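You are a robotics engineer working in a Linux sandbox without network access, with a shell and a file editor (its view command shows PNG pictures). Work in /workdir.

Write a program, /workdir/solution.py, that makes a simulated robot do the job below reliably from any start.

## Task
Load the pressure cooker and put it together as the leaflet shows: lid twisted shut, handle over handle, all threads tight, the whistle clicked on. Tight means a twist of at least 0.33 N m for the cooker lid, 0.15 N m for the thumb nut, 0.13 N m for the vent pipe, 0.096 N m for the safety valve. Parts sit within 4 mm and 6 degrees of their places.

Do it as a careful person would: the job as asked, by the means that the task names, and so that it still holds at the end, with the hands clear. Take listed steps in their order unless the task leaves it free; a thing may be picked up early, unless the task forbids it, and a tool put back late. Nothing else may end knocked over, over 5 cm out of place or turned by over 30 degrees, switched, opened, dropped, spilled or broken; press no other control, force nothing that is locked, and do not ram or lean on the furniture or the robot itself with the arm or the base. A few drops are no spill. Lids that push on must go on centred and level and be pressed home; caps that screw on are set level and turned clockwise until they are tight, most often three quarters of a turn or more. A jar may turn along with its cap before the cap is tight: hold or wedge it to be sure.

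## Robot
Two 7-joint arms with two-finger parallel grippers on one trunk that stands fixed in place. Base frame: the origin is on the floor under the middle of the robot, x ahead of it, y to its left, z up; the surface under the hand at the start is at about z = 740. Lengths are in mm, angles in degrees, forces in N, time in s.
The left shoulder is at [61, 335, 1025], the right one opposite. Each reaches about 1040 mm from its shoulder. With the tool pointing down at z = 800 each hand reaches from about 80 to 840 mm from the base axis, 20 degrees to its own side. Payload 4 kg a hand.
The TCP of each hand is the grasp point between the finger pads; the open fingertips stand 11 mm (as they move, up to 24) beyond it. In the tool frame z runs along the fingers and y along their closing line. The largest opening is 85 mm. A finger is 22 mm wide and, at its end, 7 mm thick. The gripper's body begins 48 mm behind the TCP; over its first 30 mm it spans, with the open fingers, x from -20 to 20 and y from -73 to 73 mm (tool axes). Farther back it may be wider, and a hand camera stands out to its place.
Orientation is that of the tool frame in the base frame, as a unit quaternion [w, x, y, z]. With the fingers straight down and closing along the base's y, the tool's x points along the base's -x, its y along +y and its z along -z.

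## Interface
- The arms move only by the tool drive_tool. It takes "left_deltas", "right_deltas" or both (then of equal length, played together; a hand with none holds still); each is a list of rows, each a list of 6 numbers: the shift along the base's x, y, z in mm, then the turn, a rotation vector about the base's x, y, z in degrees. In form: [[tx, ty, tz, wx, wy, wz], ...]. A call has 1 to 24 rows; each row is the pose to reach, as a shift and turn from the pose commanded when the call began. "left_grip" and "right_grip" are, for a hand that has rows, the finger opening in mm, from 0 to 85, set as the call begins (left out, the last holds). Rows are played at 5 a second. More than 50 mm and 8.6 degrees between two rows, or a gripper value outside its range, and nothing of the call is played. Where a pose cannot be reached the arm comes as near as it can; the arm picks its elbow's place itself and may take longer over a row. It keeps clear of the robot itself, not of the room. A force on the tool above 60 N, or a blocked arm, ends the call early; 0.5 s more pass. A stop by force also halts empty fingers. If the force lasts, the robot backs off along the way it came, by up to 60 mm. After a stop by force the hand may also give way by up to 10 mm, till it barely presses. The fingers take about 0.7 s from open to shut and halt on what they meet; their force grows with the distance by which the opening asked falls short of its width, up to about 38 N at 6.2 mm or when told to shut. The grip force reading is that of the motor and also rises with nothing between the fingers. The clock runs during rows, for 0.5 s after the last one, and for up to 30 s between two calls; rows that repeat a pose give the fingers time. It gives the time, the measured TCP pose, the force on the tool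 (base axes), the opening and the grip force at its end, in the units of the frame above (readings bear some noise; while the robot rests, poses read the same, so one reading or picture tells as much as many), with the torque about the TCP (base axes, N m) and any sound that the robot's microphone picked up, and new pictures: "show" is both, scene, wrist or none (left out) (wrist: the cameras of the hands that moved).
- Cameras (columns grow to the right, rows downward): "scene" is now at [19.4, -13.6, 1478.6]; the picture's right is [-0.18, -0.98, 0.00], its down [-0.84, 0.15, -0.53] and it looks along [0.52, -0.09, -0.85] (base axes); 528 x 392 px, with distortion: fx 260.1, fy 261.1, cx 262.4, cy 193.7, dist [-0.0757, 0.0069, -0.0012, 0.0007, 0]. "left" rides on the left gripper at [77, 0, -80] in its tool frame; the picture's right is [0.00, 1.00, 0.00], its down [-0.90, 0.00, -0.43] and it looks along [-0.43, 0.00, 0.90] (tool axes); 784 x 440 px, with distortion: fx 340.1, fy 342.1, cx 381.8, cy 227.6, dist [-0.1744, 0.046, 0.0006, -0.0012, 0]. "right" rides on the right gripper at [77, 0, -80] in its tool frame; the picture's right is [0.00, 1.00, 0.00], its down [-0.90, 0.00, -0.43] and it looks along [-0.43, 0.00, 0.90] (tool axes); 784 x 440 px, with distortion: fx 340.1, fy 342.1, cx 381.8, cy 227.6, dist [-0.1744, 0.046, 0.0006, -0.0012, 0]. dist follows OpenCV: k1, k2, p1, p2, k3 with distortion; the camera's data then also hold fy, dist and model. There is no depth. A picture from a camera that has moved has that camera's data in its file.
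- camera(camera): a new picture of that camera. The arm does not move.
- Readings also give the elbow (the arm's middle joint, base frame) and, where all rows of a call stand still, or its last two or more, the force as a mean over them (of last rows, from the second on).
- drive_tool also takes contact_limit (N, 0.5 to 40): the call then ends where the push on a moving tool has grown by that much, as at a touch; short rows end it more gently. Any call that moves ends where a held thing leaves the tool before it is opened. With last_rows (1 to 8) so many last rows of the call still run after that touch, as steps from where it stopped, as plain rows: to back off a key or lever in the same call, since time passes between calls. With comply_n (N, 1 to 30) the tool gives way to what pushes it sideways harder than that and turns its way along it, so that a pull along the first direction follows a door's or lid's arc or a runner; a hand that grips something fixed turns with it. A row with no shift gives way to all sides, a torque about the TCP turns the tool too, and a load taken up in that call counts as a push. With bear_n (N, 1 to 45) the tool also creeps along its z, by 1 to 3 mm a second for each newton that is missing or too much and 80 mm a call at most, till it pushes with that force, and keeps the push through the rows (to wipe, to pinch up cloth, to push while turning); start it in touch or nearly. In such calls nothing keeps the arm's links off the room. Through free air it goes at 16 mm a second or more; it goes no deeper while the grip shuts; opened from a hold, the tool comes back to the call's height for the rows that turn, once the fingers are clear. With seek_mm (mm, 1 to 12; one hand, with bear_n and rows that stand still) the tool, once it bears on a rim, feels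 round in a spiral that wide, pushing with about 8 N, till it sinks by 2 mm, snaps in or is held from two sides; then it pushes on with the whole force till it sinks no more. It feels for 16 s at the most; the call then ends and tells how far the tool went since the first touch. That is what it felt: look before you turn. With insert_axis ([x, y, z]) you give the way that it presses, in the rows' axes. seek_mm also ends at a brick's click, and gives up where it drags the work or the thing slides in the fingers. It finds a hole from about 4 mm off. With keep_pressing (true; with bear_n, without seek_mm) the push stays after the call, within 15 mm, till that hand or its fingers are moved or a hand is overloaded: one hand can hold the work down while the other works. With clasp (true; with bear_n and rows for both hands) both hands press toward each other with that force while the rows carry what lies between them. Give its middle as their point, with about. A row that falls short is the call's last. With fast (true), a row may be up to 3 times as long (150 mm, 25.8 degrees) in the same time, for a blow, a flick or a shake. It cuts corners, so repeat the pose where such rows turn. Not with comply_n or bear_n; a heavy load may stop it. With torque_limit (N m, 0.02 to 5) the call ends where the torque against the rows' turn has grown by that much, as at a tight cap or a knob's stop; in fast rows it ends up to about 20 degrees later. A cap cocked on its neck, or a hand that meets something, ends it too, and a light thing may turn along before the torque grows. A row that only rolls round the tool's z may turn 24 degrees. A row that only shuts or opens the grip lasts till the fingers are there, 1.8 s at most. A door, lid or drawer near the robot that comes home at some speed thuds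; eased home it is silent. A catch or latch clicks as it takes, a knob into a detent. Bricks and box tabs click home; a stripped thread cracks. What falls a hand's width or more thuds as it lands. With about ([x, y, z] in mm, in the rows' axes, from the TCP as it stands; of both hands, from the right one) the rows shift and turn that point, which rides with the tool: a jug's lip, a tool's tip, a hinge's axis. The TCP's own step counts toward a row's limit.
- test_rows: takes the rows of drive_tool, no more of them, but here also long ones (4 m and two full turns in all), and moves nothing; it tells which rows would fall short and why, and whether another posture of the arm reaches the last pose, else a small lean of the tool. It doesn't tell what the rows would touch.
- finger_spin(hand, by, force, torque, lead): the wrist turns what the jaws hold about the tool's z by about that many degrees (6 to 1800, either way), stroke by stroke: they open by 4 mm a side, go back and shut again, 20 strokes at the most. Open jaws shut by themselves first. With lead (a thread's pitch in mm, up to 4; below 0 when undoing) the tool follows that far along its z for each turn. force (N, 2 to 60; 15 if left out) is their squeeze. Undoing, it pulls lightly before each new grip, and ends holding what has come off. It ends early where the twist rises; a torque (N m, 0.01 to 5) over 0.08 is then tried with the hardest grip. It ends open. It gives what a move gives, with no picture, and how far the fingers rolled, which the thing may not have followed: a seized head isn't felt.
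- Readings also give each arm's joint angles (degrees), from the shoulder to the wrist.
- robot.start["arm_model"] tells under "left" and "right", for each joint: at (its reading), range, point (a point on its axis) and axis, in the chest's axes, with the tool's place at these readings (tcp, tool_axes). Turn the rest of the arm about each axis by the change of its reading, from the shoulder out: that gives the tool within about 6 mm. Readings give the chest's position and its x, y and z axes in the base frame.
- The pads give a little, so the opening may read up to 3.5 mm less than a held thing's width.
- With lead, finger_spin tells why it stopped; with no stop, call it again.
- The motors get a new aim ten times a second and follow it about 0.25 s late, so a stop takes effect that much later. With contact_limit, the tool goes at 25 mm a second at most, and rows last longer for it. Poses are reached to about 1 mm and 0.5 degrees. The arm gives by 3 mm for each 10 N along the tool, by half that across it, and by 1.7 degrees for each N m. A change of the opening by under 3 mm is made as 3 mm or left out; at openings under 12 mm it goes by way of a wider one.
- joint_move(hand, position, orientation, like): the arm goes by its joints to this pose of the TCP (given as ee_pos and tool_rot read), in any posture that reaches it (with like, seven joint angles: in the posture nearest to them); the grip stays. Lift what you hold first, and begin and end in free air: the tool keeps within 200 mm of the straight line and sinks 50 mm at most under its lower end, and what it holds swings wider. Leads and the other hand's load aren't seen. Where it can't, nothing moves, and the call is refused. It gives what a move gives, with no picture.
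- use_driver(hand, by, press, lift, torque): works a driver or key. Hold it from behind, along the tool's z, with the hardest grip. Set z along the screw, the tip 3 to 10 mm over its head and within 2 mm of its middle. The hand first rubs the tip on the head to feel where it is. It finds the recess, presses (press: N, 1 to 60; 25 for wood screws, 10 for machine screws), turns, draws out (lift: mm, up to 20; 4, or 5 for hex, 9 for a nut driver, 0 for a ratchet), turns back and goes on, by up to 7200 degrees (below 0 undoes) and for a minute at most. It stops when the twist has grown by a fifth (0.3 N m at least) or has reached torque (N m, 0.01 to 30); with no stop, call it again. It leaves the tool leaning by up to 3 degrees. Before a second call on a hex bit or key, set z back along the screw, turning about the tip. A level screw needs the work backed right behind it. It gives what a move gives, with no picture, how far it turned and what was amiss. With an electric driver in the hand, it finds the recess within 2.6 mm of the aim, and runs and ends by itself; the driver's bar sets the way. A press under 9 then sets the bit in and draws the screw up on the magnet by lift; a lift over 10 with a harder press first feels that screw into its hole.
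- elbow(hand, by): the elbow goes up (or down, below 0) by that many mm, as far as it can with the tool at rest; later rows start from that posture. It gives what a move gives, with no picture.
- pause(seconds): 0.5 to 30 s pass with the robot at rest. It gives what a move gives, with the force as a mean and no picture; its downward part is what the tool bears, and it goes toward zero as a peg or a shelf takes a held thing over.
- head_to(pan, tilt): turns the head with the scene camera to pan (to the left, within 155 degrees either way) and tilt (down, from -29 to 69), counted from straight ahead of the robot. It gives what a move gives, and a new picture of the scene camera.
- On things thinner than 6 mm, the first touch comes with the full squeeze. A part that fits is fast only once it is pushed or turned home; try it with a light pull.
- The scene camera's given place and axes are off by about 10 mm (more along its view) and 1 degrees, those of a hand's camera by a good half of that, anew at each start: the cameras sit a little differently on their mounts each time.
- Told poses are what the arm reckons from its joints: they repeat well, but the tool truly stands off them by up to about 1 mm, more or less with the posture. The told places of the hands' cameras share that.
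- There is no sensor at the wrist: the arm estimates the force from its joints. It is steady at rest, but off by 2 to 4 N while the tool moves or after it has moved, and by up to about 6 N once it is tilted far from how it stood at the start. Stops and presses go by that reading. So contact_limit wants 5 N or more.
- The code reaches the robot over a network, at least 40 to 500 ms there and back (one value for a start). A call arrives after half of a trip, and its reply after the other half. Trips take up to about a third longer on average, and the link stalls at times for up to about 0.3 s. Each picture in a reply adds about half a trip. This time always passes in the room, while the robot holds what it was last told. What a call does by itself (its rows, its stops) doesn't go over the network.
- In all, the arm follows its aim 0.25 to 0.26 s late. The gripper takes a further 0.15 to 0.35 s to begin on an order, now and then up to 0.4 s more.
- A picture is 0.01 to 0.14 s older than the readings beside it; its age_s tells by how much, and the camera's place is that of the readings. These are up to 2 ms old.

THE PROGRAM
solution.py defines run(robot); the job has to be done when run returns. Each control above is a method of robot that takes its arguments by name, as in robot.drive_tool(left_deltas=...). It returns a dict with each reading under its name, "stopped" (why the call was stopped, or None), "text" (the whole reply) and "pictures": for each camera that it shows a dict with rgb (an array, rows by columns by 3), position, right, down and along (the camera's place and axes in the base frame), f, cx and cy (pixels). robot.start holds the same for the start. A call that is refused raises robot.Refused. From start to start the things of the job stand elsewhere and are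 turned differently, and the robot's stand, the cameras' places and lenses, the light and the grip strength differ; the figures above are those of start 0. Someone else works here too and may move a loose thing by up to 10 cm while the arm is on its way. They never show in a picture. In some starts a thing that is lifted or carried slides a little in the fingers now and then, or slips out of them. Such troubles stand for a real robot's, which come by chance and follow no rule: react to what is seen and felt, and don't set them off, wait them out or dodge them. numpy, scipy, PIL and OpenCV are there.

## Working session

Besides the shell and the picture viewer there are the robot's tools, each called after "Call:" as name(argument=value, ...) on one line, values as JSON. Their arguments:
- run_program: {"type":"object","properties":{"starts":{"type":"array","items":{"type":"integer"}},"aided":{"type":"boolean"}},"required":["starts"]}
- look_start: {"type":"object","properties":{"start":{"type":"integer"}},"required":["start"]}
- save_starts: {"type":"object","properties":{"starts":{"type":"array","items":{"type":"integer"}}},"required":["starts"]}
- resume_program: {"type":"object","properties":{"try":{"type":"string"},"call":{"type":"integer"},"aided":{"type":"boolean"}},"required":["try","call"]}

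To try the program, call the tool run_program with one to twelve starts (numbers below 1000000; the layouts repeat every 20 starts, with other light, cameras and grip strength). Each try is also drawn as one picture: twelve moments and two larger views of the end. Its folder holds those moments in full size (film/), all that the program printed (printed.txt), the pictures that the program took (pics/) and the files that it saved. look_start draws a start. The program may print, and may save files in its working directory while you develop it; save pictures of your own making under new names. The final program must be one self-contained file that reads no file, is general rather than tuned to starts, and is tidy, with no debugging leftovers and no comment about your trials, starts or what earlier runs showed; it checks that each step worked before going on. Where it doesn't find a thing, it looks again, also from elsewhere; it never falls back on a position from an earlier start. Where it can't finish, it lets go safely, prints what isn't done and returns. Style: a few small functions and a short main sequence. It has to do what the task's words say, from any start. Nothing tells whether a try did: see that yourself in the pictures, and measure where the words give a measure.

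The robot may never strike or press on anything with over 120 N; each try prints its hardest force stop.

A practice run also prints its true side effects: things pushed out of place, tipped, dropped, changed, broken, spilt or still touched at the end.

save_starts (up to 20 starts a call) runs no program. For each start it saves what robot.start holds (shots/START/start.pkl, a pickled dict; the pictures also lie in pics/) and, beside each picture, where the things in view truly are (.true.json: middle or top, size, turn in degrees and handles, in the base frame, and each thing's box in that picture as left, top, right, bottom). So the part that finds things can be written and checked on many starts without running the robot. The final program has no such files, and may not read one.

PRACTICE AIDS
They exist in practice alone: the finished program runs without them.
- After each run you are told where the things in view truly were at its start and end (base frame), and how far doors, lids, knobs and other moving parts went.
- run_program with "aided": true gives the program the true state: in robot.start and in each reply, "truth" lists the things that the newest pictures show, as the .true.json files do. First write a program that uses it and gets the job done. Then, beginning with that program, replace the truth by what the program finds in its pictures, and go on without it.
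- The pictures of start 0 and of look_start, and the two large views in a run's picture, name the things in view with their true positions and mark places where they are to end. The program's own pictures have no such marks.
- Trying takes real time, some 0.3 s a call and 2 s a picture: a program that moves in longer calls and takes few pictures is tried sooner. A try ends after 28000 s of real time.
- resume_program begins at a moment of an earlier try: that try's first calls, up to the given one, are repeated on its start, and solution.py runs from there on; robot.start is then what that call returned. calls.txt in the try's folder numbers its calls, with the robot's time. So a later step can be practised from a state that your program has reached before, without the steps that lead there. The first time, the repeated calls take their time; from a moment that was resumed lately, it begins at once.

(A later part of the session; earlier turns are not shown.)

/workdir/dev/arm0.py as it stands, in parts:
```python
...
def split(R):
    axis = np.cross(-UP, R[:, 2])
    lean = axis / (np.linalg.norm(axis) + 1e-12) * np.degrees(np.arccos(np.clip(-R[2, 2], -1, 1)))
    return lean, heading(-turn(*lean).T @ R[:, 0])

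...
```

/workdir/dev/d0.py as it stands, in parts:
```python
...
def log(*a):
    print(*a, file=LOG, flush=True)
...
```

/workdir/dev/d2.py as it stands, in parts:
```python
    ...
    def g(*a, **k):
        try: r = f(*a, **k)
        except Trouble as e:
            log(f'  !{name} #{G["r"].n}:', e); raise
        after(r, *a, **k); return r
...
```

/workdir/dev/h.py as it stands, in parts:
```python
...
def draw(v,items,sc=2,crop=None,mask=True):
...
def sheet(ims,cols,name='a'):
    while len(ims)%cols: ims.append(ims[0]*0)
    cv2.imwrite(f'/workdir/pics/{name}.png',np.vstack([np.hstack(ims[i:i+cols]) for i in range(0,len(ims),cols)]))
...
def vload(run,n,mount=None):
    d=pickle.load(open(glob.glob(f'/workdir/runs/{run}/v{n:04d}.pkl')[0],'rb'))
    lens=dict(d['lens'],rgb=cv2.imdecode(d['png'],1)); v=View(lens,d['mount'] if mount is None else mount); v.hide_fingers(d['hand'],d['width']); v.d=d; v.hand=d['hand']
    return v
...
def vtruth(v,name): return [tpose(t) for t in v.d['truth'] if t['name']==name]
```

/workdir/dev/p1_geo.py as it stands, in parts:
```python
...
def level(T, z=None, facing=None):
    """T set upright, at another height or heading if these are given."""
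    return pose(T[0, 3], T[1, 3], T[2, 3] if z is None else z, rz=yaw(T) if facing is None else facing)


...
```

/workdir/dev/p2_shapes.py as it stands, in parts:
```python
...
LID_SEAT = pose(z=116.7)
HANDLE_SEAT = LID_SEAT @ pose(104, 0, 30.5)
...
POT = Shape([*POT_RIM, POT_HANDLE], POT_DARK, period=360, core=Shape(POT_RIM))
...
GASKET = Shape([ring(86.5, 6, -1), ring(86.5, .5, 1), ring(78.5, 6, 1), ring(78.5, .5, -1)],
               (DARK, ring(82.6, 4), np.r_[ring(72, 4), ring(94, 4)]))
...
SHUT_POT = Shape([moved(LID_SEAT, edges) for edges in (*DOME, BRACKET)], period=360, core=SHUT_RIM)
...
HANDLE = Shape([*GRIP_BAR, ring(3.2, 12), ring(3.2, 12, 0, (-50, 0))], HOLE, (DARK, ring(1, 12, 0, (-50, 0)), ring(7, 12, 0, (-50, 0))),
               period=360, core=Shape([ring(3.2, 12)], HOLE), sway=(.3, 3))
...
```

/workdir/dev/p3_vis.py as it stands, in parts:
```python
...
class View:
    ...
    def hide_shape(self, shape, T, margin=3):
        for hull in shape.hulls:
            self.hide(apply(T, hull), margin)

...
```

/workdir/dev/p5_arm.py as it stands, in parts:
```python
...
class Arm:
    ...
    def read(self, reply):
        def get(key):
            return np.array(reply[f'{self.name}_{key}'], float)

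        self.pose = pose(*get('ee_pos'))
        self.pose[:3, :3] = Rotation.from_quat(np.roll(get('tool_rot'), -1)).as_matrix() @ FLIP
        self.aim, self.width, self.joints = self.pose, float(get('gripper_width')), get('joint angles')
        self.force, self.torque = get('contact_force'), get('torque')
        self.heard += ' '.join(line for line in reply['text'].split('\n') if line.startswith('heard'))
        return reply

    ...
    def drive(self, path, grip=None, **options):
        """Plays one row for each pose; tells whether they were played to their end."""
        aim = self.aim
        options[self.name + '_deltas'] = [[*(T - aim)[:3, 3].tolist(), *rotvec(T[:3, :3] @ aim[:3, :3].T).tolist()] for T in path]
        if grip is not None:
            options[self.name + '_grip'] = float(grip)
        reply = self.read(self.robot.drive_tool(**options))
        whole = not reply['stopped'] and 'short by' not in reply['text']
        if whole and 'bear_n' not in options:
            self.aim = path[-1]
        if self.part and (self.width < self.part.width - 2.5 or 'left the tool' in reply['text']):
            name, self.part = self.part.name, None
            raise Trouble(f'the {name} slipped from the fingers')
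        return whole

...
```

View /workdir/pics/a.png

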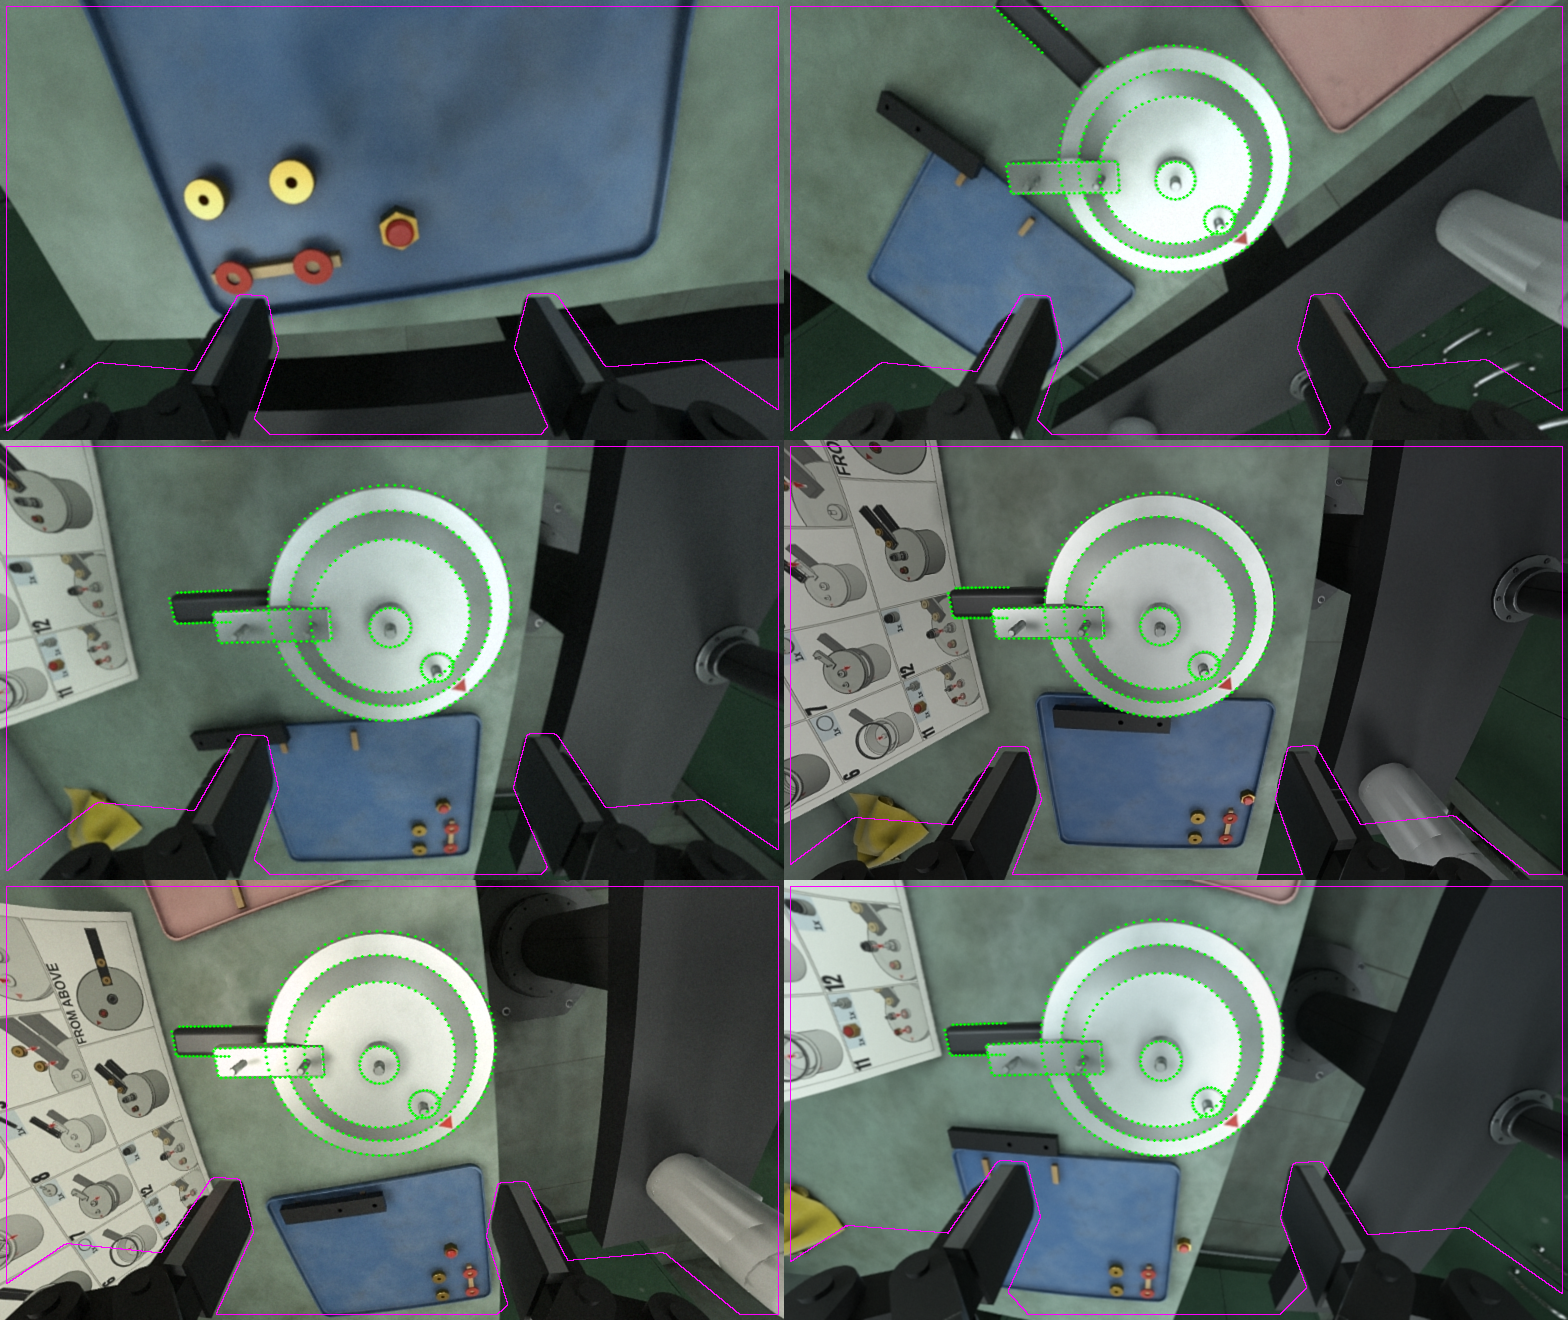

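Call:
run_program(starts=[40,45,38,47,51,54], aided=true)

```text
start 40: the program ran to its end; ended at 352 s after 218 calls; force stops 0; side effects: none; picture: runs/025_start40/film.png
truly, at the start (base frame, mm): pressure cooker middle [465.0, -88.0, 805.0], turned -88.0 degrees; ring trivet middle [353.0, -303.0, 752.0], turned -91.0 degrees; dal pan middle [512.0, -334.0, 765.0], turned -91.0 degrees; rice pan middle [355.0, -461.0, 765.0], turned -91.0 degrees; pan cover middle [354.0, 150.0, 757.0], turned -86.0 degrees; gasket middle [512.0, -334.0, 755.0], turned -91.0 degrees; lid handle middle [618.0, 110.0, 757.0], turned 104.0 degrees; fibre washer middle [309.0, 351.0, 753.0], turned -86.0 degrees; fibre washer middle [312.0, 299.0, 753.0], turned -86.0 degrees; cooker lid middle [499.0, 274.0, 770.0], turned -176.0 degrees; thumb nut middle [362.0, 351.0, 750.0], turned -86.0 degrees; thumb nut middle [365.0, 299.0, 750.0], turned -86.0 degrees; vent pipe middle [559.0, -494.0, 760.0], turned -91.0 degrees; safety valve middle [331.0, 246.0, 752.0], turned -86.0 degrees; whistle weight middle [484.0, -492.0, 761.0], turned -91.0 degrees; cooker pans tray middle [447.0, -386.0, 746.0], turned -91.0 degrees
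truly, at the end (base frame, mm): pressure cooker middle [465.0, -88.0, 805.0], turned -88.0 degrees; ring trivet middle [412.0, -91.0, 752.0], turned -10.0 degrees; dal pan middle [412.0, -90.0, 777.0], turned -56.0 degrees; rice pan middle [412.0, -90.0, 815.0], turned -41.0 degrees; pan cover middle [412.0, -89.0, 845.0], turned -107.0 degrees; gasket middle [514.0, -336.0, 755.0], turned -90.0 degrees; lid handle middle [618.0, 110.0, 757.0], turned 104.0 degrees; fibre washer middle [309.0, 351.0, 753.0], turned -86.0 degrees; fibre washer middle [312.0, 299.0, 753.0], turned -86.0 degrees; cooker lid middle [499.0, 274.0, 770.0], turned -176.0 degrees; thumb nut middle [362.0, 351.0, 750.0], turned -86.0 degrees; thumb nut middle [365.0, 299.0, 750.0], turned -86.0 degrees; vent pipe middle [559.0, -494.0, 760.0], turned -91.0 degrees; safety valve middle [331.0, 246.0, 752.0], turned -86.0 degrees; whistle weight middle [484.0, -492.0, 761.0], turned -91.0 degrees; cooker pans tray middle [447.0, -386.0, 746.0], turned -91.0 degrees
the pot is not where it was
the pot is not where it was
the pot is not where it was
the pot is not where it was
Not done: the gasket is not in place

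start 45: the program ran to its end; ended at 405 s after 258 calls; force stops 0; side effects: none; picture: runs/025_start45/film.png
truly, at the start (base frame, mm): pressure cooker middle [484.0, 4.0, 805.0], turned -90.0 degrees; ring trivet middle [337.0, -226.0, 752.0], turned -91.0 degrees; dal pan middle [497.0, -255.0, 765.0], turned -91.0 degrees; rice pan middle [341.0, -384.0, 765.0], turned -91.0 degrees; pan cover middle [350.0, 221.0, 757.0], turned -93.0 degrees; gasket middle [497.0, -255.0, 755.0], turned -91.0 degrees; lid handle middle [501.0, 175.0, 758.0], turned -93.0 degrees; fibre washer middle [328.0, 425.0, 753.0], turned -93.0 degrees; fibre washer middle [325.0, 373.0, 753.0], turned -93.0 degrees; cooker lid middle [508.0, 327.0, 770.0], turned 177.0 degrees; thumb nut middle [380.0, 419.0, 750.0], turned -93.0 degrees; thumb nut middle [378.0, 367.0, 750.0], turned -93.0 degrees; vent pipe middle [546.0, -414.0, 760.0], turned -91.0 degrees; safety valve middle [302.0, 328.0, 752.0], turned 176.0 degrees; whistle weight middle [471.0, -413.0, 761.0], turned -91.0 degrees; cooker lid tray middle [447.0, 298.0, 746.0], turned -93.0 degrees
truly, at the end (base frame, mm): pressure cooker middle [486.0, 3.0, 805.0], turned -93.0 degrees; lid handle middle [501.0, 175.0, 758.0], turned -93.0 degrees; fibre washer middle [328.0, 425.0, 753.0], turned -93.0 degrees; fibre washer middle [325.0, 373.0, 753.0], turned -93.0 degrees; cooker lid middle [451.0, 6.0, 883.0], turned -92.0 degrees; thumb nut middle [380.0, 419.0, 750.0], turned -93.0 degrees; thumb nut middle [378.0, 367.0, 750.0], turned -93.0 degrees; vent pipe middle [546.0, -414.0, 760.0], turned -91.0 degrees; safety valve middle [302.0, 328.0, 752.0], turned 176.0 degrees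; whistle weight middle [471.0, -413.0, 761.0], turned -91.0 degrees; cooker pans tray middle [432.0, -307.0, 746.0], turned -91.0 degrees; cooker lid tray middle [447.0, 298.0, 746.0], turned -93.0 degrees
the pot is not where it was
the pot is not where it was
the pot is not where it was
Not done: the left arm did not get where it was sent

start 38: the program ran to its end; ended at 338 s after 217 calls; force stops 0; side effects: none; picture: runs/025_start38/film.png
truly, at the start (base frame, mm): pressure cooker middle [524.0, -8.0, 805.0], turned -77.0 degrees; ring trivet middle [431.0, -227.0, 752.0], turned -91.0 degrees; dal pan middle [591.0, -257.0, 765.0], turned -91.0 degrees; rice pan middle [435.0, -385.0, 765.0], turned -91.0 degrees; pan cover middle [471.0, 238.0, 757.0], turned -82.0 degrees; gasket middle [591.0, -257.0, 755.0], turned -91.0 degrees; lid handle middle [653.0, 176.0, 746.0], turned -83.0 degrees; fibre washer middle [411.0, 434.0, 753.0], turned -82.0 degrees; fibre washer middle [418.0, 383.0, 753.0], turned -82.0 degrees; cooker lid middle [607.0, 372.0, 770.0], turned -172.0 degrees; thumb nut middle [464.0, 439.0, 750.0], turned -82.0 degrees; thumb nut middle [471.0, 387.0, 750.0], turned -82.0 degrees; vent pipe middle [639.0, -416.0, 760.0], turned -91.0 degrees; safety valve middle [377.0, 310.0, 748.0], turned 70.0 degrees; whistle weight middle [564.0, -415.0, 761.0], turned -91.0 degrees; cooker pans tray middle [526.0, -309.0, 746.0], turned -91.0 degrees
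truly, at the end (base frame, mm): pressure cooker middle [524.0, -8.0, 805.0], turned -77.0 degrees; dal pan middle [472.0, -21.0, 777.0], turned -69.0 degrees; rice pan middle [472.0, -21.0, 815.0], turned -54.0 degrees; pan cover middle [472.0, -20.0, 845.0], turned -108.0 degrees; gasket middle [593.0, -258.0, 755.0], turned -92.0 degrees; lid handle middle [653.0, 176.0, 746.0], turned -83.0 degrees; fibre washer middle [411.0, 434.0, 753.0], turned -82.0 degrees; fibre washer middle [418.0, 383.0, 753.0], turned -82.0 degrees; cooker lid middle [607.0, 372.0, 770.0], turned -172.0 degrees; thumb nut middle [464.0, 439.0, 750.0], turned -82.0 degrees; thumb nut middle [471.0, 387.0, 750.0], turned -82.0 degrees; vent pipe middle [639.0, -416.0, 760.0], turned -91.0 degrees; safety valve middle [377.0, 310.0, 748.0], turned 70.0 degrees; whistle weight middle [564.0, -415.0, 761.0], turned -91.0 degrees; cooker pans tray middle [526.0, -309.0, 746.0], turned -91.0 degrees; cooker lid tray middle [552.0, 332.0, 746.0], turned -82.0 degrees
the pot is not where it was
the pot is not where it was
the pot is not where it was
the pot is not where it was
Not done: the gasket is not in place

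start 47: the program ran to its end; ended at 434 s after 273 calls; force stops 0; side effects: none; picture: runs/025_start47/film.png
truly, at the start (base frame, mm): pressure cooker middle [563.0, -78.0, 805.0], turned -94.0 degrees; ring trivet middle [435.0, -312.0, 752.0], turned -87.0 degrees; dal pan middle [596.0, -332.0, 765.0], turned -87.0 degrees; rice pan middle [448.0, -470.0, 765.0], turned -87.0 degrees; pan cover middle [439.0, 130.0, 757.0], turned -95.0 degrees; gasket middle [596.0, -332.0, 755.0], turned -87.0 degrees; lid handle middle [705.0, 59.0, 756.0], turned 83.0 degrees; fibre washer middle [426.0, 335.0, 753.0], turned -95.0 degrees; fibre washer middle [421.0, 283.0, 753.0], turned -95.0 degrees; cooker lid middle [602.0, 230.0, 770.0], turned 175.0 degrees; thumb nut middle [478.0, 327.0, 750.0], turned -95.0 degrees; thumb nut middle [473.0, 275.0, 750.0], turned -95.0 degrees; vent pipe middle [654.0, -488.0, 760.0], turned -87.0 degrees; safety valve middle [469.0, 229.0, 752.0], turned -118.0 degrees; whistle weight middle [579.0, -491.0, 761.0], turned -87.0 degrees; cooker pans tray middle [534.0, -388.0, 746.0], turned -87.0 degrees
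truly, at the end (base frame, mm): pressure cooker middle [541.0, -66.0, 805.0], turned -97.0 degrees; lid handle middle [705.0, 59.0, 756.0], turned 83.0 degrees; fibre washer middle [426.0, 335.0, 753.0], turned -95.0 degrees; fibre washer middle [421.0, 283.0, 753.0], turned -95.0 degrees; cooker lid middle [505.0, -61.0, 883.0], turned -96.0 degrees; thumb nut middle [478.0, 327.0, 750.0], turned -95.0 degrees; thumb nut middle [473.0, 275.0, 750.0], turned -95.0 degrees; vent pipe middle [654.0, -488.0, 760.0], turned -87.0 degrees; safety valve middle [469.0, 229.0, 752.0], turned -118.0 degrees; whistle weight middle [579.0, -491.0, 761.0], turned -87.0 degrees; cooker pans tray middle [534.0, -388.0, 746.0], turned -87.0 degrees; cooker lid tray middle [539.0, 203.0, 746.0], turned -95.0 degrees
the pot is not where it was
the pot is not where it was
the pot is not where it was
Not done: the left arm did not get where it was sent

start 51: the program ran to its end; ended at 344 s after 208 calls; force stops 0; side effects: none; picture: runs/025_start51/film.png
truly, at the start (base frame, mm): pressure cooker middle [588.0, -120.0, 805.0], turned -93.0 degrees; ring trivet middle [448.0, -358.0, 752.0], turned -87.0 degrees; dal pan middle [609.0, -378.0, 765.0], turned -87.0 degrees; rice pan middle [461.0, -516.0, 765.0], turned -87.0 degrees; pan cover middle [453.0, 165.0, 757.0], turned -88.0 degrees; gasket middle [609.0, -378.0, 755.0], turned -87.0 degrees; lid handle middle [671.0, 105.0, 758.0], turned -92.0 degrees; fibre washer middle [415.0, 367.0, 753.0], turned -88.0 degrees; fibre washer middle [417.0, 315.0, 753.0], turned -88.0 degrees; cooker lid middle [603.0, 284.0, 770.0], turned -178.0 degrees; thumb nut middle [468.0, 366.0, 750.0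], turned -88.0 degrees; thumb nut middle [470.0, 314.0, 750.0], turned -88.0 degrees; vent pipe middle [667.0, -534.0, 760.0], turned -87.0 degrees; safety valve middle [466.0, 255.0, 752.0], turned 135.0 degrees; whistle weight middle [592.0, -537.0, 761.0], turned -87.0 degrees; cooker lid tray middle [544.0, 250.0, 746.0], turned -88.0 degrees
truly, at the end (base frame, mm): pressure cooker middle [531.0, -78.0, 805.0], turned -93.0 degrees; lid handle middle [671.0, 105.0, 758.0], turned -92.0 degrees; fibre washer middle [415.0, 367.0, 753.0], turned -88.0 degrees; fibre washer middle [417.0, 315.0, 753.0], turned -88.0 degrees; cooker lid middle [495.0, -76.0, 884.0], turned -95.0 degrees; thumb nut middle [468.0, 366.0, 750.0], turned -88.0 degrees; thumb nut middle [470.0, 314.0, 750.0], turned -88.0 degrees; vent pipe middle [667.0, -534.0, 760.0], turned -87.0 degrees; safety valve middle [466.0, 255.0, 752.0], turned 135.0 degrees; whistle weight middle [592.0, -537.0, 761.0], turned -87.0 degrees; cooker pans tray middle [548.0, -434.0, 746.0], turned -87.0 degrees; cooker lid tray middle [544.0, 250.0, 746.0], turned -88.0 degrees
Not done: the left arm did not get where it was sent

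start 54: the program ran to its end; ended at 532 s after 336 calls; force stops 0; side effects: none; picture: runs/025_start54/film.png
truly, at the start (base frame, mm): pressure cooker middle [667.0, 90.0, 805.0], turned -101.0 degrees; ring trivet middle [539.0, -119.0, 752.0], turned -91.0 degrees; dal pan middle [698.0, -149.0, 765.0], turned -91.0 degrees; rice pan middle [542.0, -277.0, 765.0], turned -91.0 degrees; pan cover middle [544.0, 322.0, 757.0], turned -91.0 degrees; gasket middle [698.0, -149.0, 755.0], turned -91.0 degrees; lid handle middle [696.0, 281.0, 758.0], turned -91.0 degrees; fibre washer middle [516.0, 526.0, 753.0], turned -91.0 degrees; fibre washer middle [515.0, 474.0, 753.0], turned -91.0 degrees; cooker lid middle [699.0, 433.0, 770.0], turned 179.0 degrees; thumb nut middle [569.0, 522.0, 750.0], turned -91.0 degrees; thumb nut middle [568.0, 470.0, 750.0], turned -91.0 degrees; vent pipe middle [747.0, -308.0, 760.0], turned -91.0 degrees; safety valve middle [526.0, 403.0, 752.0], turned 74.0 degrees; whistle weight middle [672.0, -306.0, 761.0], turned -91.0 degrees; cooker pans tray middle [633.0, -201.0, 746.0], turned -91.0 degrees
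truly, at the end (base frame, mm): pressure cooker middle [616.0, 92.0, 805.0], turned -103.0 degrees; lid handle middle [676.0, 81.0, 894.0], turned -102.0 degrees; fibre washer middle [516.0, 526.0, 753.0], turned -91.0 degrees; fibre washer middle [515.0, 474.0, 753.0], turned -91.0 degrees; cooker lid middle [581.0, 100.0, 883.0], turned -101.0 degrees; thumb nut middle [569.0, 522.0, 750.0], turned -91.0 degrees; thumb nut middle [568.0, 470.0, 750.0], turned -91.0 degrees; vent pipe middle [747.0, -308.0, 760.0], turned -91.0 degrees; safety valve middle [526.0, 403.0, 752.0], turned 74.0 degrees; whistle weight middle [672.0, -306.0, 761.0], turned -91.0 degrees; cooker lid tray middle [638.0, 402.0, 746.0], turned -91.0 degrees
the handle does not go onto its stud
the handle does not sit right
the handle is not to be seen
the handle is not to be seen
Not done: the handle is not in place
```

```bash
cd /workdir/runs; sed -n '/== gasket/,$p' 025_start40/dev.txt | cut -c1-170 | head -8; for s in 45 47 51; do echo "--- $s"; grep -A12 '^cal left' 025_start$s/dev.txt | sed '/== /,$d' | cut -c1-170; grep '!\|^==\|#[0-9]* [a-z_]*:' 025_start$s/dev.txt | cut -c1-200 | tr '\n' ' '; echo; sed -n '/== lid/,$p' 025_start$s/dev.txt | cut -c1-250 | sed -n '7,$p'; done; sed -n '/== handle/,$p' 025_start54/dev.txt | cut -c1-170 | head -50
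```

```text
== gasket #133 t214
  measure [135, 137] [512.8 -334.6 752.0] y0.1 t0.0 err [ 0.8 -0.6  0. ] met 0.99 0.53
  picked #142 w 9.2 held [-0.0 82.6 -24.2] y135.0 t0.0 yaw -135 j7 22
  #145 held [-0.1 82.1 -22.4] y135.0 t0.3 | [423.2 -169.5 917.3] y-9.9 t0.4 err [0.2 0.5 2.3]
  track [145] [411.8 -90.1 740.1] y1.9 t0.0 err [ 0.3 -0.3  0.1] -0.1 met 0.99
  #147 held [-0.1 82.2 -22.3] y135.1 t0.3 | [411.9 -90.6 880.7] y-9.8 t0.2 err [-0.1  0.4  1.7]
  !track #147: the pot is not where it was
  locate 154 [411.6 -90.3 740.1] y1.7 t0.0 err [ 0.1 -0.5  0.1] -0.3 met 1.00
--- 45
cal left [ 2.7  1.3 11.4] [0.37, -0.15, -0.57] [430.5 3.3 740.0] y-0.2 t0.0 err [ 0.  -0.7  0. ] -0.2
cal right [-6.9 -1.  -9.5] [-0.28, 0.24, -0.22] [430.5 4.3 740.0] y-0.2 t0.0 err [-0.   0.3  0. ] -0.2
== trivet #34 t65 == dal pan #59 t102 == rice pan #87 t140 == cover #113 t177 == gasket #136 t209   !track #150: the pot is not where it was   !track #171: the pot is not where it was   !track #192: the pot is not where it was == lid #223 t337 
  lower #240 True [431.0 4.2 858.8] y45.5 t0.5 [-0.4  0.3 -3.3]
  locate 244 [430.7 4.3 856.8] y45.8 t0.0 err [ 0.2  0.3 -1.2] -0.2 met 0.83
  locate 252 [432.6 6.4 856.7] y-1.9 t0.0 err [-0.4 -0.2 -0.3] 0.1 met 0.77
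shut 1.217780094917373 0.39234258317013726 [('pressure cooker', -93.0), ('cooker lid', -92.0), ('cooker pans tray', -91.0)]
clock 404.7
--- 47
cal left [ -4.1   1.7 -13.2] [-0.25, -0.21, 0.26] [509.9 -75.3 740.0] y-3.0 t0.0 err [ 0.3 -1.   0. ] 1.0
  locate 20 [509.6 -75.3 740.0] y-4.0 t0.0 err [-0. -1. -0.] -0.0 met 0.98
  measure [20, 22] [509.7 -75.3 740.0] y-4.0 t0.0 err [ 0.1 -1.  -0. ] -0.0 met 0.98 0.90
  picked #27 w 13.2 held [-0.0 -81.0 -141.9] y-56.6 t0.0 yaw 53 j7 80
  locate 32 [488.3 -60.7 740.0] y-2.5 t0.0 err [-0.4 -0.4 -0. ] 2.5 met 0.83
cal right [2.9 0.3 1. ] [0.07, 0.14, 0.49] [487.7 -59.5 740.0] y-5.1 t0.0 err [-1.   0.9  0. ] -0.1
== trivet #48 t82 == dal pan #73 t120 == rice pan #101 t159 == cover #127 t197 == gasket #150 t229   !track #164: the pot is not where it was   !track #185: the pot is not where it was   !track #206: the pot is not where it was == lid #236 t362 
  lower #255 True [486.5 -60.1 858.3] y40.6 t0.4 [ 1.9 -0.2 -1.8]
  locate 259 [486.4 -60.0 856.8] y40.8 t0.0 err [ 0.  -0.2 -1.2] -0.2 met 0.75
  locate 267 [487.9 -60.0 856.7] y-5.8 t0.0 err [ 0.8 -0.9 -0.3] 0.2 met 0.72
shut 0.9710382366639863 0.4440572889384092 [('pressure cooker', -97.0), ('cooker lid', -96.0), ('cooker pans tray', -87.0)]
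clock 433.5
--- 51
cal left [ 4.2  1.4 -7.5] [0.38, 0.03, -0.02] [534.2 -118.5 740.0] y-2.6 t0.0 err [-0.3 -1.3  0. ] 0.4
  locate 20 [534.1 -118.5 740.0] y-0.0 t0.0 err [-0.4 -1.3 -0. ] 3.0 met 0.84
  measure [20, 22] [534.2 -118.5 740.0] y-0.4 t0.0 err [-0.4 -1.3 -0. ] 2.6 met 0.83 0.79
  picked #27 w 12.8 held [-0.0 -81.0 -141.5] y-54.7 t0.0 yaw 54 j7 77
  locate 32 [477.4 -75.4 740.0] y-3.3 t0.0 err [-0.2 -0.2 -0. ] -0.3 met 0.99
cal right [ 4.6 -1.6  2.4] [0.13, 0.1, 0.29] [476.6 -74.4 740.0] y-3.3 t0.0 err [-1.   0.8  0. ] -0.3
== trivet #48 t85 == dal pan #73 t125 == rice pan #101 t165 == cover #125 t203 == gasket #148 t236 == lid #171 t270 
  lower #190 True [477.1 -75.1 858.1] y42.3 t0.4 [-1.6  0.2 -6.3]
  locate 194 [477.1 -74.7 856.7] y42.5 t0.0 err [-0.8 -0.4 -1.3] -0.5 met 0.78
  locate 202 [477.2 -75.1 856.7] y-5.3 t0.0 err [ 0.1 -0.6 -0.3] -0.3 met 0.79
shut -1.9587349902395772 0.20728461812120735 [('pressure cooker', -93.0), ('cooker lid', -95.0), ('cooker pans tray', -87.0)]
clock 343.4
== handle #203 t330
  measure [205, 207] [683.2 281.3 752.0] y-1.1 t0.0 err [-0.8  0.1  0. ] -0.1 met 0.93 0.81
  picked #212 w 28.0 held [12.0 -0.0 -25.8] y-180.0 t0.0 yaw 178 j7 -1
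  #215 held [9.3 0.3 -23.0] y-179.8 t0.4 | [491.7 64.3 945.0] y-12.5 t0.2 err [ 1.5 -0.2  3. ] -0.5
  track [215] [563.4 104.4 856.7] y-13.2 t0.0 err [ 0.   0.6 -0.3] -1.2 met 0.80
  #217 held [9.7 0.4 -22.6] y-179.7 t0.6 | [663.1 77.7 912.6] y-14.1 t0.2 err [ 0.8 -1.2  2.6] -0.1 tt1
  lower #221 True [666.8 79.7 912.2] y-14.1 t0.9 [-1.   2.7  2.1]
  slip (0, 0) gap 25.2 [-1.   2.7  2.1] [-1.8  0.4 25.2]
  lower #226 True [663.3 80.3 912.4] y-13.3 t0.3 [2.3 1.6 0.3]
  slip (0.8, 0) gap 25.2 [2.3 1.6 0.3] [ 1.4  0.8 25.2]
  lower #231 True [665.8 79.6 912.4] y-13.2 t0.3 [-0.6  1.3  0. ]
  slip (-0.8, 0) gap 25.2 [-0.6  1.3  0. ] [-1.1  0.7 25.2]
  lower #236 True [664.5 80.3 912.2] y-13.2 t0.3 [ 0.4  0.2 -0.8]
  slip (0, 0.7) gap 25.0 [ 0.4  0.2 -0.8] [ 0.3  0.3 25. ]
  lower #241 True [664.2 81.2 912.4] y-13.2 t0.3 [-0.5 -0.5 -0.1]
  slip (0, -0.7) gap 25.2 [-0.5 -0.5 -0.1] [ 0.7 -0.3 25.2]
  lower #246 True [662.1 81.4 912.4] y-13.2 t0.3 [-0.2  0.1 -0.1]
  slip (1.6, 0) gap 25.2 [-0.2  0.1 -0.1] [ 2.9 -0.  25.2]
  lower #251 True [666.3 80.5 912.1] y-13.2 t0.3 [ 0.5 -0.2 -0.5]
  slip (-1.6, 0) gap 24.9 [ 0.5 -0.2 -0.5] [-1.4 -0.3 24.9]
  locate 259 [563.5 103.6 856.7] y-10.9 t0.0 err [ 0.2  0.2 -0.3] 0.1 met 0.79
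  measure [261, 263] [681.0 281.7 752.0] y-1.2 t0.0 err [-1.   0.5  0. ] -0.2 met 0.94 0.82
  picked #268 w 28.0 held [12.0 0.0 -25.7] y-180.0 t0.0 yaw 178 j7 -2
  #271 held [10.8 0.2 -23.1] y179.9 t0.7 | [493.3 66.0 959.7] y-11.2 t0.3 err [ 0.1 -0.3  2.7] -0.2
  track [271] [563.2 104.0 856.7] y-12.2 t0.0 err [-0.2  0.5 -0.3] -1.2 met 0.83
  #273 held [9.9 0.4 -22.9] y179.9 t0.6 | [664.8 82.0 913.0] y-12.1 t0.5 err [ 1.5 -0.5  3. ] -0.1 tt1
  lower #277 True [664.3 82.7 912.8] y-12.1 t0.5 [-0.4 -0.6  0.8]
  slip (0, 0) gap 25.5 [-0.4 -0.6  0.8] [ 0.8 -0.5 25.5]
  lower #282 True [663.7 82.6 912.9] y-12.1 t0.3 [0.4 0.7 0.7]
  slip (0.8, 0) gap 25.7 [0.4 0.7 0.7] [ 1.5 -0.2 25.7]
  lower #287 True [665.5 81.6 912.7] y-12.7 t0.2 [-0.1  0.5  0.7]
  slip (-0.8, 0) gap 25.5 [-0.1  0.5  0.7] [-0.4  0.3 25.5]
  lower #292 True [664.9 81.7 912.8] y-12.1 t0.3 [-0.4 -0.9  1.6]
  slip (0, 0.7) gap 25.7 [-0.4 -0.9  1.6] [ 0.2  0.2 25.7]
  lower #297 True [665.7 82.6 890.8] y-12.0 t0.2 [2.  1.1 0.9]
  slip (0, -0.7) gap 3.6 [2.  1.1 0.9] [-0.7 -0.9  3.6]
  track [301] [563.1 103.6 856.7] y-11.4 t0.0 err [-0.2  0.1 -0.3] -0.4 met 0.78
  track [303] [563.1 103.6 856.7] y-11.5 t0.0 err [-0.2  0.2 -0.3] -0.5 met 0.74
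  track [305] [562.7 103.7 856.7] y-11.4 t0.0 err [-0.6  0.2 -0.3] -0.4 met 0.80
  !inspect #305: the handle does not sit right
  locate 308 [563.0 103.7 856.7] y-11.9 t0.0 err [-0.3  0.2 -0.3] -0.9 met 0.81
  spot 310 handle 15 None
  spot 310 handle 140 None
  spot 312 handle 340 None
  spot 314 handle 340 None
  spot 316 handle 340 None
  spot 318 handle 340 None
  spot 320 handle 340 None
  !locate #320: the handle is not to be seen
  !pick #320: the handle is not to be seen
```

```bash
cd /workdir/runs; cat > /workdir/dev/lg.sh <<'E'
#!/bin/bash
# lg.sh run from to hand
python3 - "$@" <<'P'
import sys,re
run,a,b,h=sys.argv[1],int(sys.argv[2]),int(sys.argv[3]),sys.argv[4]
for blk in re.split(r'^(?=#\d+ )',open(f'/workdir/runs/{run}/log.txt').read(),flags=re.M)[1:]:
    n=int(blk.split()[0][1:])
    if a<=n<=b:
        L=blk.split('\n'); g=lambda k:next((l.split(': ',1)[1] for l in L if l.startswith(f'{h}_{k}')),'')
        ex=[l[:110] for l in L[1:] if l and not l.startswith(('clock','left','right','chest','head','taken'))]
        print(L[0].replace(h+'_','').replace("'",'').replace('drive_tool ','')[:130],'|',g('ee_pos'),'F',g('contact_force'),'T',g('torque'),'w',g('gripper_width'),*ex)
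P
E
chmod +x /workdir/dev/lg.sh; ../dev/lg.sh 025_start51 195 206 left;  ../dev/lg.sh 025_start45 247 256 left; ../dev/lg.sh 025_start54 216 232 left
cat > /tmp/a.py <<'E'
exec(open('/workdir/dev/h.py').read())
ims=[]
v=vload('025_start40',147); v.hide_shape(GASKET,v.hand@v.d['held'],5); P=vtruth(v,'pressure cooker')[0]; ims.append(draw(v,[(POT,P)],1))
for n in (215,217):
    v=vload('025_start54',n); v.hide_shape(HANDLE,v.hand@v.d['held'],5); L=level(vtruth(v,'cooker lid')[0]@inv(LID_SEAT),740); ims.append(draw(v,[(SHUT_POT,L)],1))
v=vload('025_start54',301); L=level(vtruth(v,'cooker lid')[0]@inv(LID_SEAT),740); ims.append(draw(v,[(HANDLE,L@HANDLE_SEAT)],1)); print([t for t in v.d['truth'] if 'handle' in t['name']])
sheet(ims,2)
E
python3 /tmp/a.py
```

```text
#195 {deltas: ([59.5, 52.2, -112.2, 0.0, -0.0, 89.9], 15), grip: 42.0} | [534.5, -20.7, 941.9] F [-0.8, 0.5, 0.5] T [0.01, -0.07, 0.05] w 42.5
#196 {contact_limit: 8, deltas: ([0.0, 0.0, -40.0, -0.0, -0.0, -0.0], 8)} | [535.6, -20.8, 901.9] F [-0.5, 0.5, -0.4] T [0.01, -0.17, 0.07] w 42.5
#197 {deltas: ([0.0, 0.0, 0.0, -0.0, -0.0, -0.0], 1), grip: 0.0} | [535.4, -20.9, 902.2] F [-1.3, 0.7, 1.7] T [-0.06, -0.01, 0.08] w 24.0
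#198 {bear_n: 20, deltas: ([20.4, -60.9, -0.0, -0.0, 0.0, -48.0], 18)} | [556.2, -82.2, 901.6] F [-2.0, 4.2, 18.5] T [0.1, 0.39, -0.11] w 24.0
#199 {deltas: ([0.0, 0.0, 0.0, 0.0, -0.0, 0.0], 1), grip: 42.0} | [556.1, -82.2, 901.6] F [0.2, 2.2, 0.2] T [-0.21, 0.1, -0.12] w 42.5
#200 {deltas: ([0.0, 0.0, 50.0, 0.0, -0.0, -0.0], 2)} | [555.4, -81.6, 937.5] F [-0.3, 0.5, -0.9] T [0.0, -0.06, -0.02] w 42.5
#201 {deltas: ([-78.5, 8.7, 101.3, 0.2, -0.2, -90.0], 14), grip: 85.0} | [477.2, -73.3, 1038.4] F [-0.3, 1.1, -0.3] T [-0.2, -0.04, -0.03] w 84.7
#202 camera {camera: left} |  F  T  w 
#203 {deltas: ([78.1, -8.9, -112.2, 0.0, -0.0, 89.9], 15), grip: 42.0} | [554.5, -82.6, 926.1] F [-1.1, 0.4, 0.4] T [0.01, -0.15, 0.08] w 42.0
#204 {contact_limit: 8, deltas: ([0.0, 0.0, -40.0, -0.0, 0.0, 0.0], 8)} | [556.0, -82.5, 899.0] F [0.6, 0.8, 0.9] T [-0.22, -0.12, 0.08] w 42.0 stopped in row 8 (left hand): the force on the tool changed by as much as was asked; the commanded pose now li
#205 {deltas: ([0.0, 0.0, 91.0, -0.0, 0.0, -0.0], 4)} | [555.2, -82.5, 989.1] F [-0.6, 2.0, -1.3] T [-0.27, -0.16, -0.1] w 42.0
#206 joint_move {hand: left, position: [400.0, 400.0, 1080.0], orientation: [0.0, 0.8660254037844386, -0.5000000000000001, 0.0], l | [399.4, 400.2, 1079.8] F [0.4, -0.2, 0.5] T [0.13, 0.06, 0.02] w 42.0
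#247 {deltas: ([0.0, 0.0, 0.0, -0.0, -0.0, -0.0], 1), grip: 0.0} | [486.9, 61.4, 902.2] F [2.2, 0.8, 1.6] T [0.07, 0.12, -0.11] w 24.0
#248 {bear_n: 20, deltas: ([23.8, -59.9, -0.0, -0.0, 0.0, -48.1], 18)} | [512.7, 3.1, 901.4] F [-3.5, 8.6, 22.1] T [-0.23, -0.06, -0.27] w 24.0
#249 {deltas: ([0.0, 0.0, 0.0, -0.0, 0.0, -0.0], 1), grip: 42.0} | [512.9, 3.0, 900.6] F [-0.3, 0.4, 0.2] T [-0.12, -0.16, -0.07] w 42.4
#250 {deltas: ([0.0, 0.0, 50.0, -0.0, 0.0, 0.0], 2)} | [509.8, 1.0, 937.5] F [-0.2, 0.6, -0.3] T [-0.17, -0.14, -0.02] w 42.4
#251 {deltas: ([-78.2, 5.2, 101.5, 0.1, 0.3, -90.0], 14), grip: 85.0} | [432.2, 6.2, 1038.3] F [0.4, -0.1, -1.1] T [-0.02, 0.01, -0.05] w 84.8
#252 camera {camera: left} |  F  T  w 
#253 {deltas: ([77.1, -4.6, -112.2, 0.0, -0.0, 90.1], 15), grip: 42.0} | [508.7, 2.0, 926.3] F [0.5, -0.8, 0.1] T [-0.01, -0.07, 0.09] w 42.4
#254 {contact_limit: 8, deltas: ([0.0, 0.0, -40.0, -0.0, 0.0, 0.0], 8)} | [510.0, 1.6, 899.5] F [0.9, -1.6, 0.8] T [0.19, -0.11, 0.01] w 42.4 stopped in row 8 (left hand): the force on the tool changed by as much as was asked; the commanded pose now li
#255 {deltas: ([0.0, 0.0, 90.5, -0.0, -0.0, 0.0], 4)} | [508.7, 1.7, 989.9] F [-1.0, -1.9, 0.8] T [0.24, -0.19, -0.03] w 42.4
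#256 joint_move {hand: left, position: [400.0, 400.0, 1080.0], orientation: [0.0, 0.8660254037844386, -0.5000000000000001, 0.0], l | [400.0, 400.4, 1079.9] F [-0.7, 0.0, -0.1] T [-0.07, -0.22, -0.06] w 42.4
#216 {deltas: ([169.8, 13.5, -46.9, 0.1, 0.4, -1.5], 10)} | [672.8, 75.7, 935.2] F [-1.6, 1.7, 16.7] T [-0.02, 0.38, 0.13] w 28.0
#217 camera {camera: left} |  F  T  w 
#218 {deltas: ([0.5, -0.0, -1.4, 0.0, 0.1, -0.1], 3)} | [673.5, 75.4, 935.0] F [-1.5, 1.4, 18.1] T [-0.04, 0.4, 0.02] w 28.0
#219 {deltas: ([0.9, 3.4, -0.3, -0.0, -0.0, 0.0], 1)} | [673.3, 75.7, 935.1] F [-1.7, -0.6, 19.8] T [-0.14, 0.45, 0.03] w 28.0
#220 {deltas: ([1.1, 3.1, -0.4, -0.0, -0.0, 0.0], 1)} | [673.8, 77.0, 935.3] F [-2.3, -3.4, 19.4] T [-0.09, 0.3, 0.18] w 28.0
#221 {contact_limit: 6, deltas: ([0.0, 0.0, -28.0, -0.0, -0.0, 0.0], 19)} | [676.3, 77.9, 934.9] F [-1.0, 2.7, 2.1] T [-0.44, -0.02, 0.04] w 28.0 stopped in row 7 (left hand): the force on the tool changed by as much as was asked; the commanded pose now li
#222 {deltas: ([0.0, 0.0, 3.0, 0.0, 0.0, -0.0], 1)} | [676.4, 77.8, 936.2] F [1.0, 0.7, 0.5] T [-0.22, 0.07, 0.03] w 28.0
#223 {deltas: ([-2.6, 1.1, -3.2, 0.5, 0.8, 0.9], 3)} | [674.1, 79.3, 934.6] F [2.4, 0.8, 1.4] T [-0.04, 0.26, 0.15] w 28.0
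#224 {deltas: ([-0.4, -0.3, 0.1, -0.0, -0.0, 0.0], 1)} | [673.4, 78.6, 934.9] F [3.1, 1.6, 1.9] T [-0.07, 0.38, 0.13] w 28.0
#225 {deltas: ([0.3, 0.4, -0.2, -0.0, -0.0, 0.0], 1)} | [673.2, 78.4, 934.9] F [3.0, 1.2, 2.3] T [-0.06, 0.4, 0.13] w 28.0
#226 {contact_limit: 6, deltas: ([0.0, 0.0, -28.0, -0.0, -0.0, 0.0], 19)} | [673.1, 78.3, 934.9] F [2.3, 1.6, 0.3] T [-0.11, 0.39, 0.12] w 28.0 stopped in row 4 (left hand): the force on the tool changed by as much as was asked; the commanded pose now li
#227 {deltas: ([0.0, 0.0, 3.0, -0.0, -0.0, -0.0], 1)} | [673.5, 79.1, 936.9] F [0.5, -0.4, -1.2] T [-0.04, 0.05, 0.15] w 28.0
#228 {deltas: ([2.1, 0.3, -3.2, -0.3, -0.1, 0.1], 3)} | [676.0, 79.0, 934.6] F [1.0, 1.5, -0.6] T [-0.36, 0.23, 0.16] w 28.0
#229 {deltas: ([-0.8, -0.4, 0.1, -0.0, -0.0, 0.0], 1)} | [674.8, 79.0, 934.9] F [0.6, 1.7, -0.9] T [-0.31, 0.05, 0.12] w 28.0
#230 {deltas: ([0.4, -0.4, -0.2, -0.0, -0.0, 0.0], 1)} | [674.8, 78.0, 934.9] F [0.5, 1.8, -0.7] T [-0.24, 0.04, 0.13] w 28.0
#231 {contact_limit: 6, deltas: ([0.0, 0.0, -28.0, -0.0, -0.0, 0.0], 19)} | [675.6, 77.8, 934.9] F [-0.6, 1.3, 0.0] T [-0.17, -0.11, 0.06] w 28.0 stopped in row 4 (left hand): the force on the tool changed by as much as was asked; the commanded pose now li
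#232 {deltas: ([0.0, 0.0, 3.0, 0.0, -0.0, 0.0], 1)} | [675.6, 77.9, 937.7] F [-0.3, 3.4, -2.0] T [-0.57, 0.0, 0.02] w 28.0
[{'name': 'lid handle', 'centre': [676.0, 81.0, 894.0], 'size': [28.0, 152.0, 13.0], 'yaw': -102.0, 'tilt': 0, 'foot_top_z': [888.0, 901.0]}]
```

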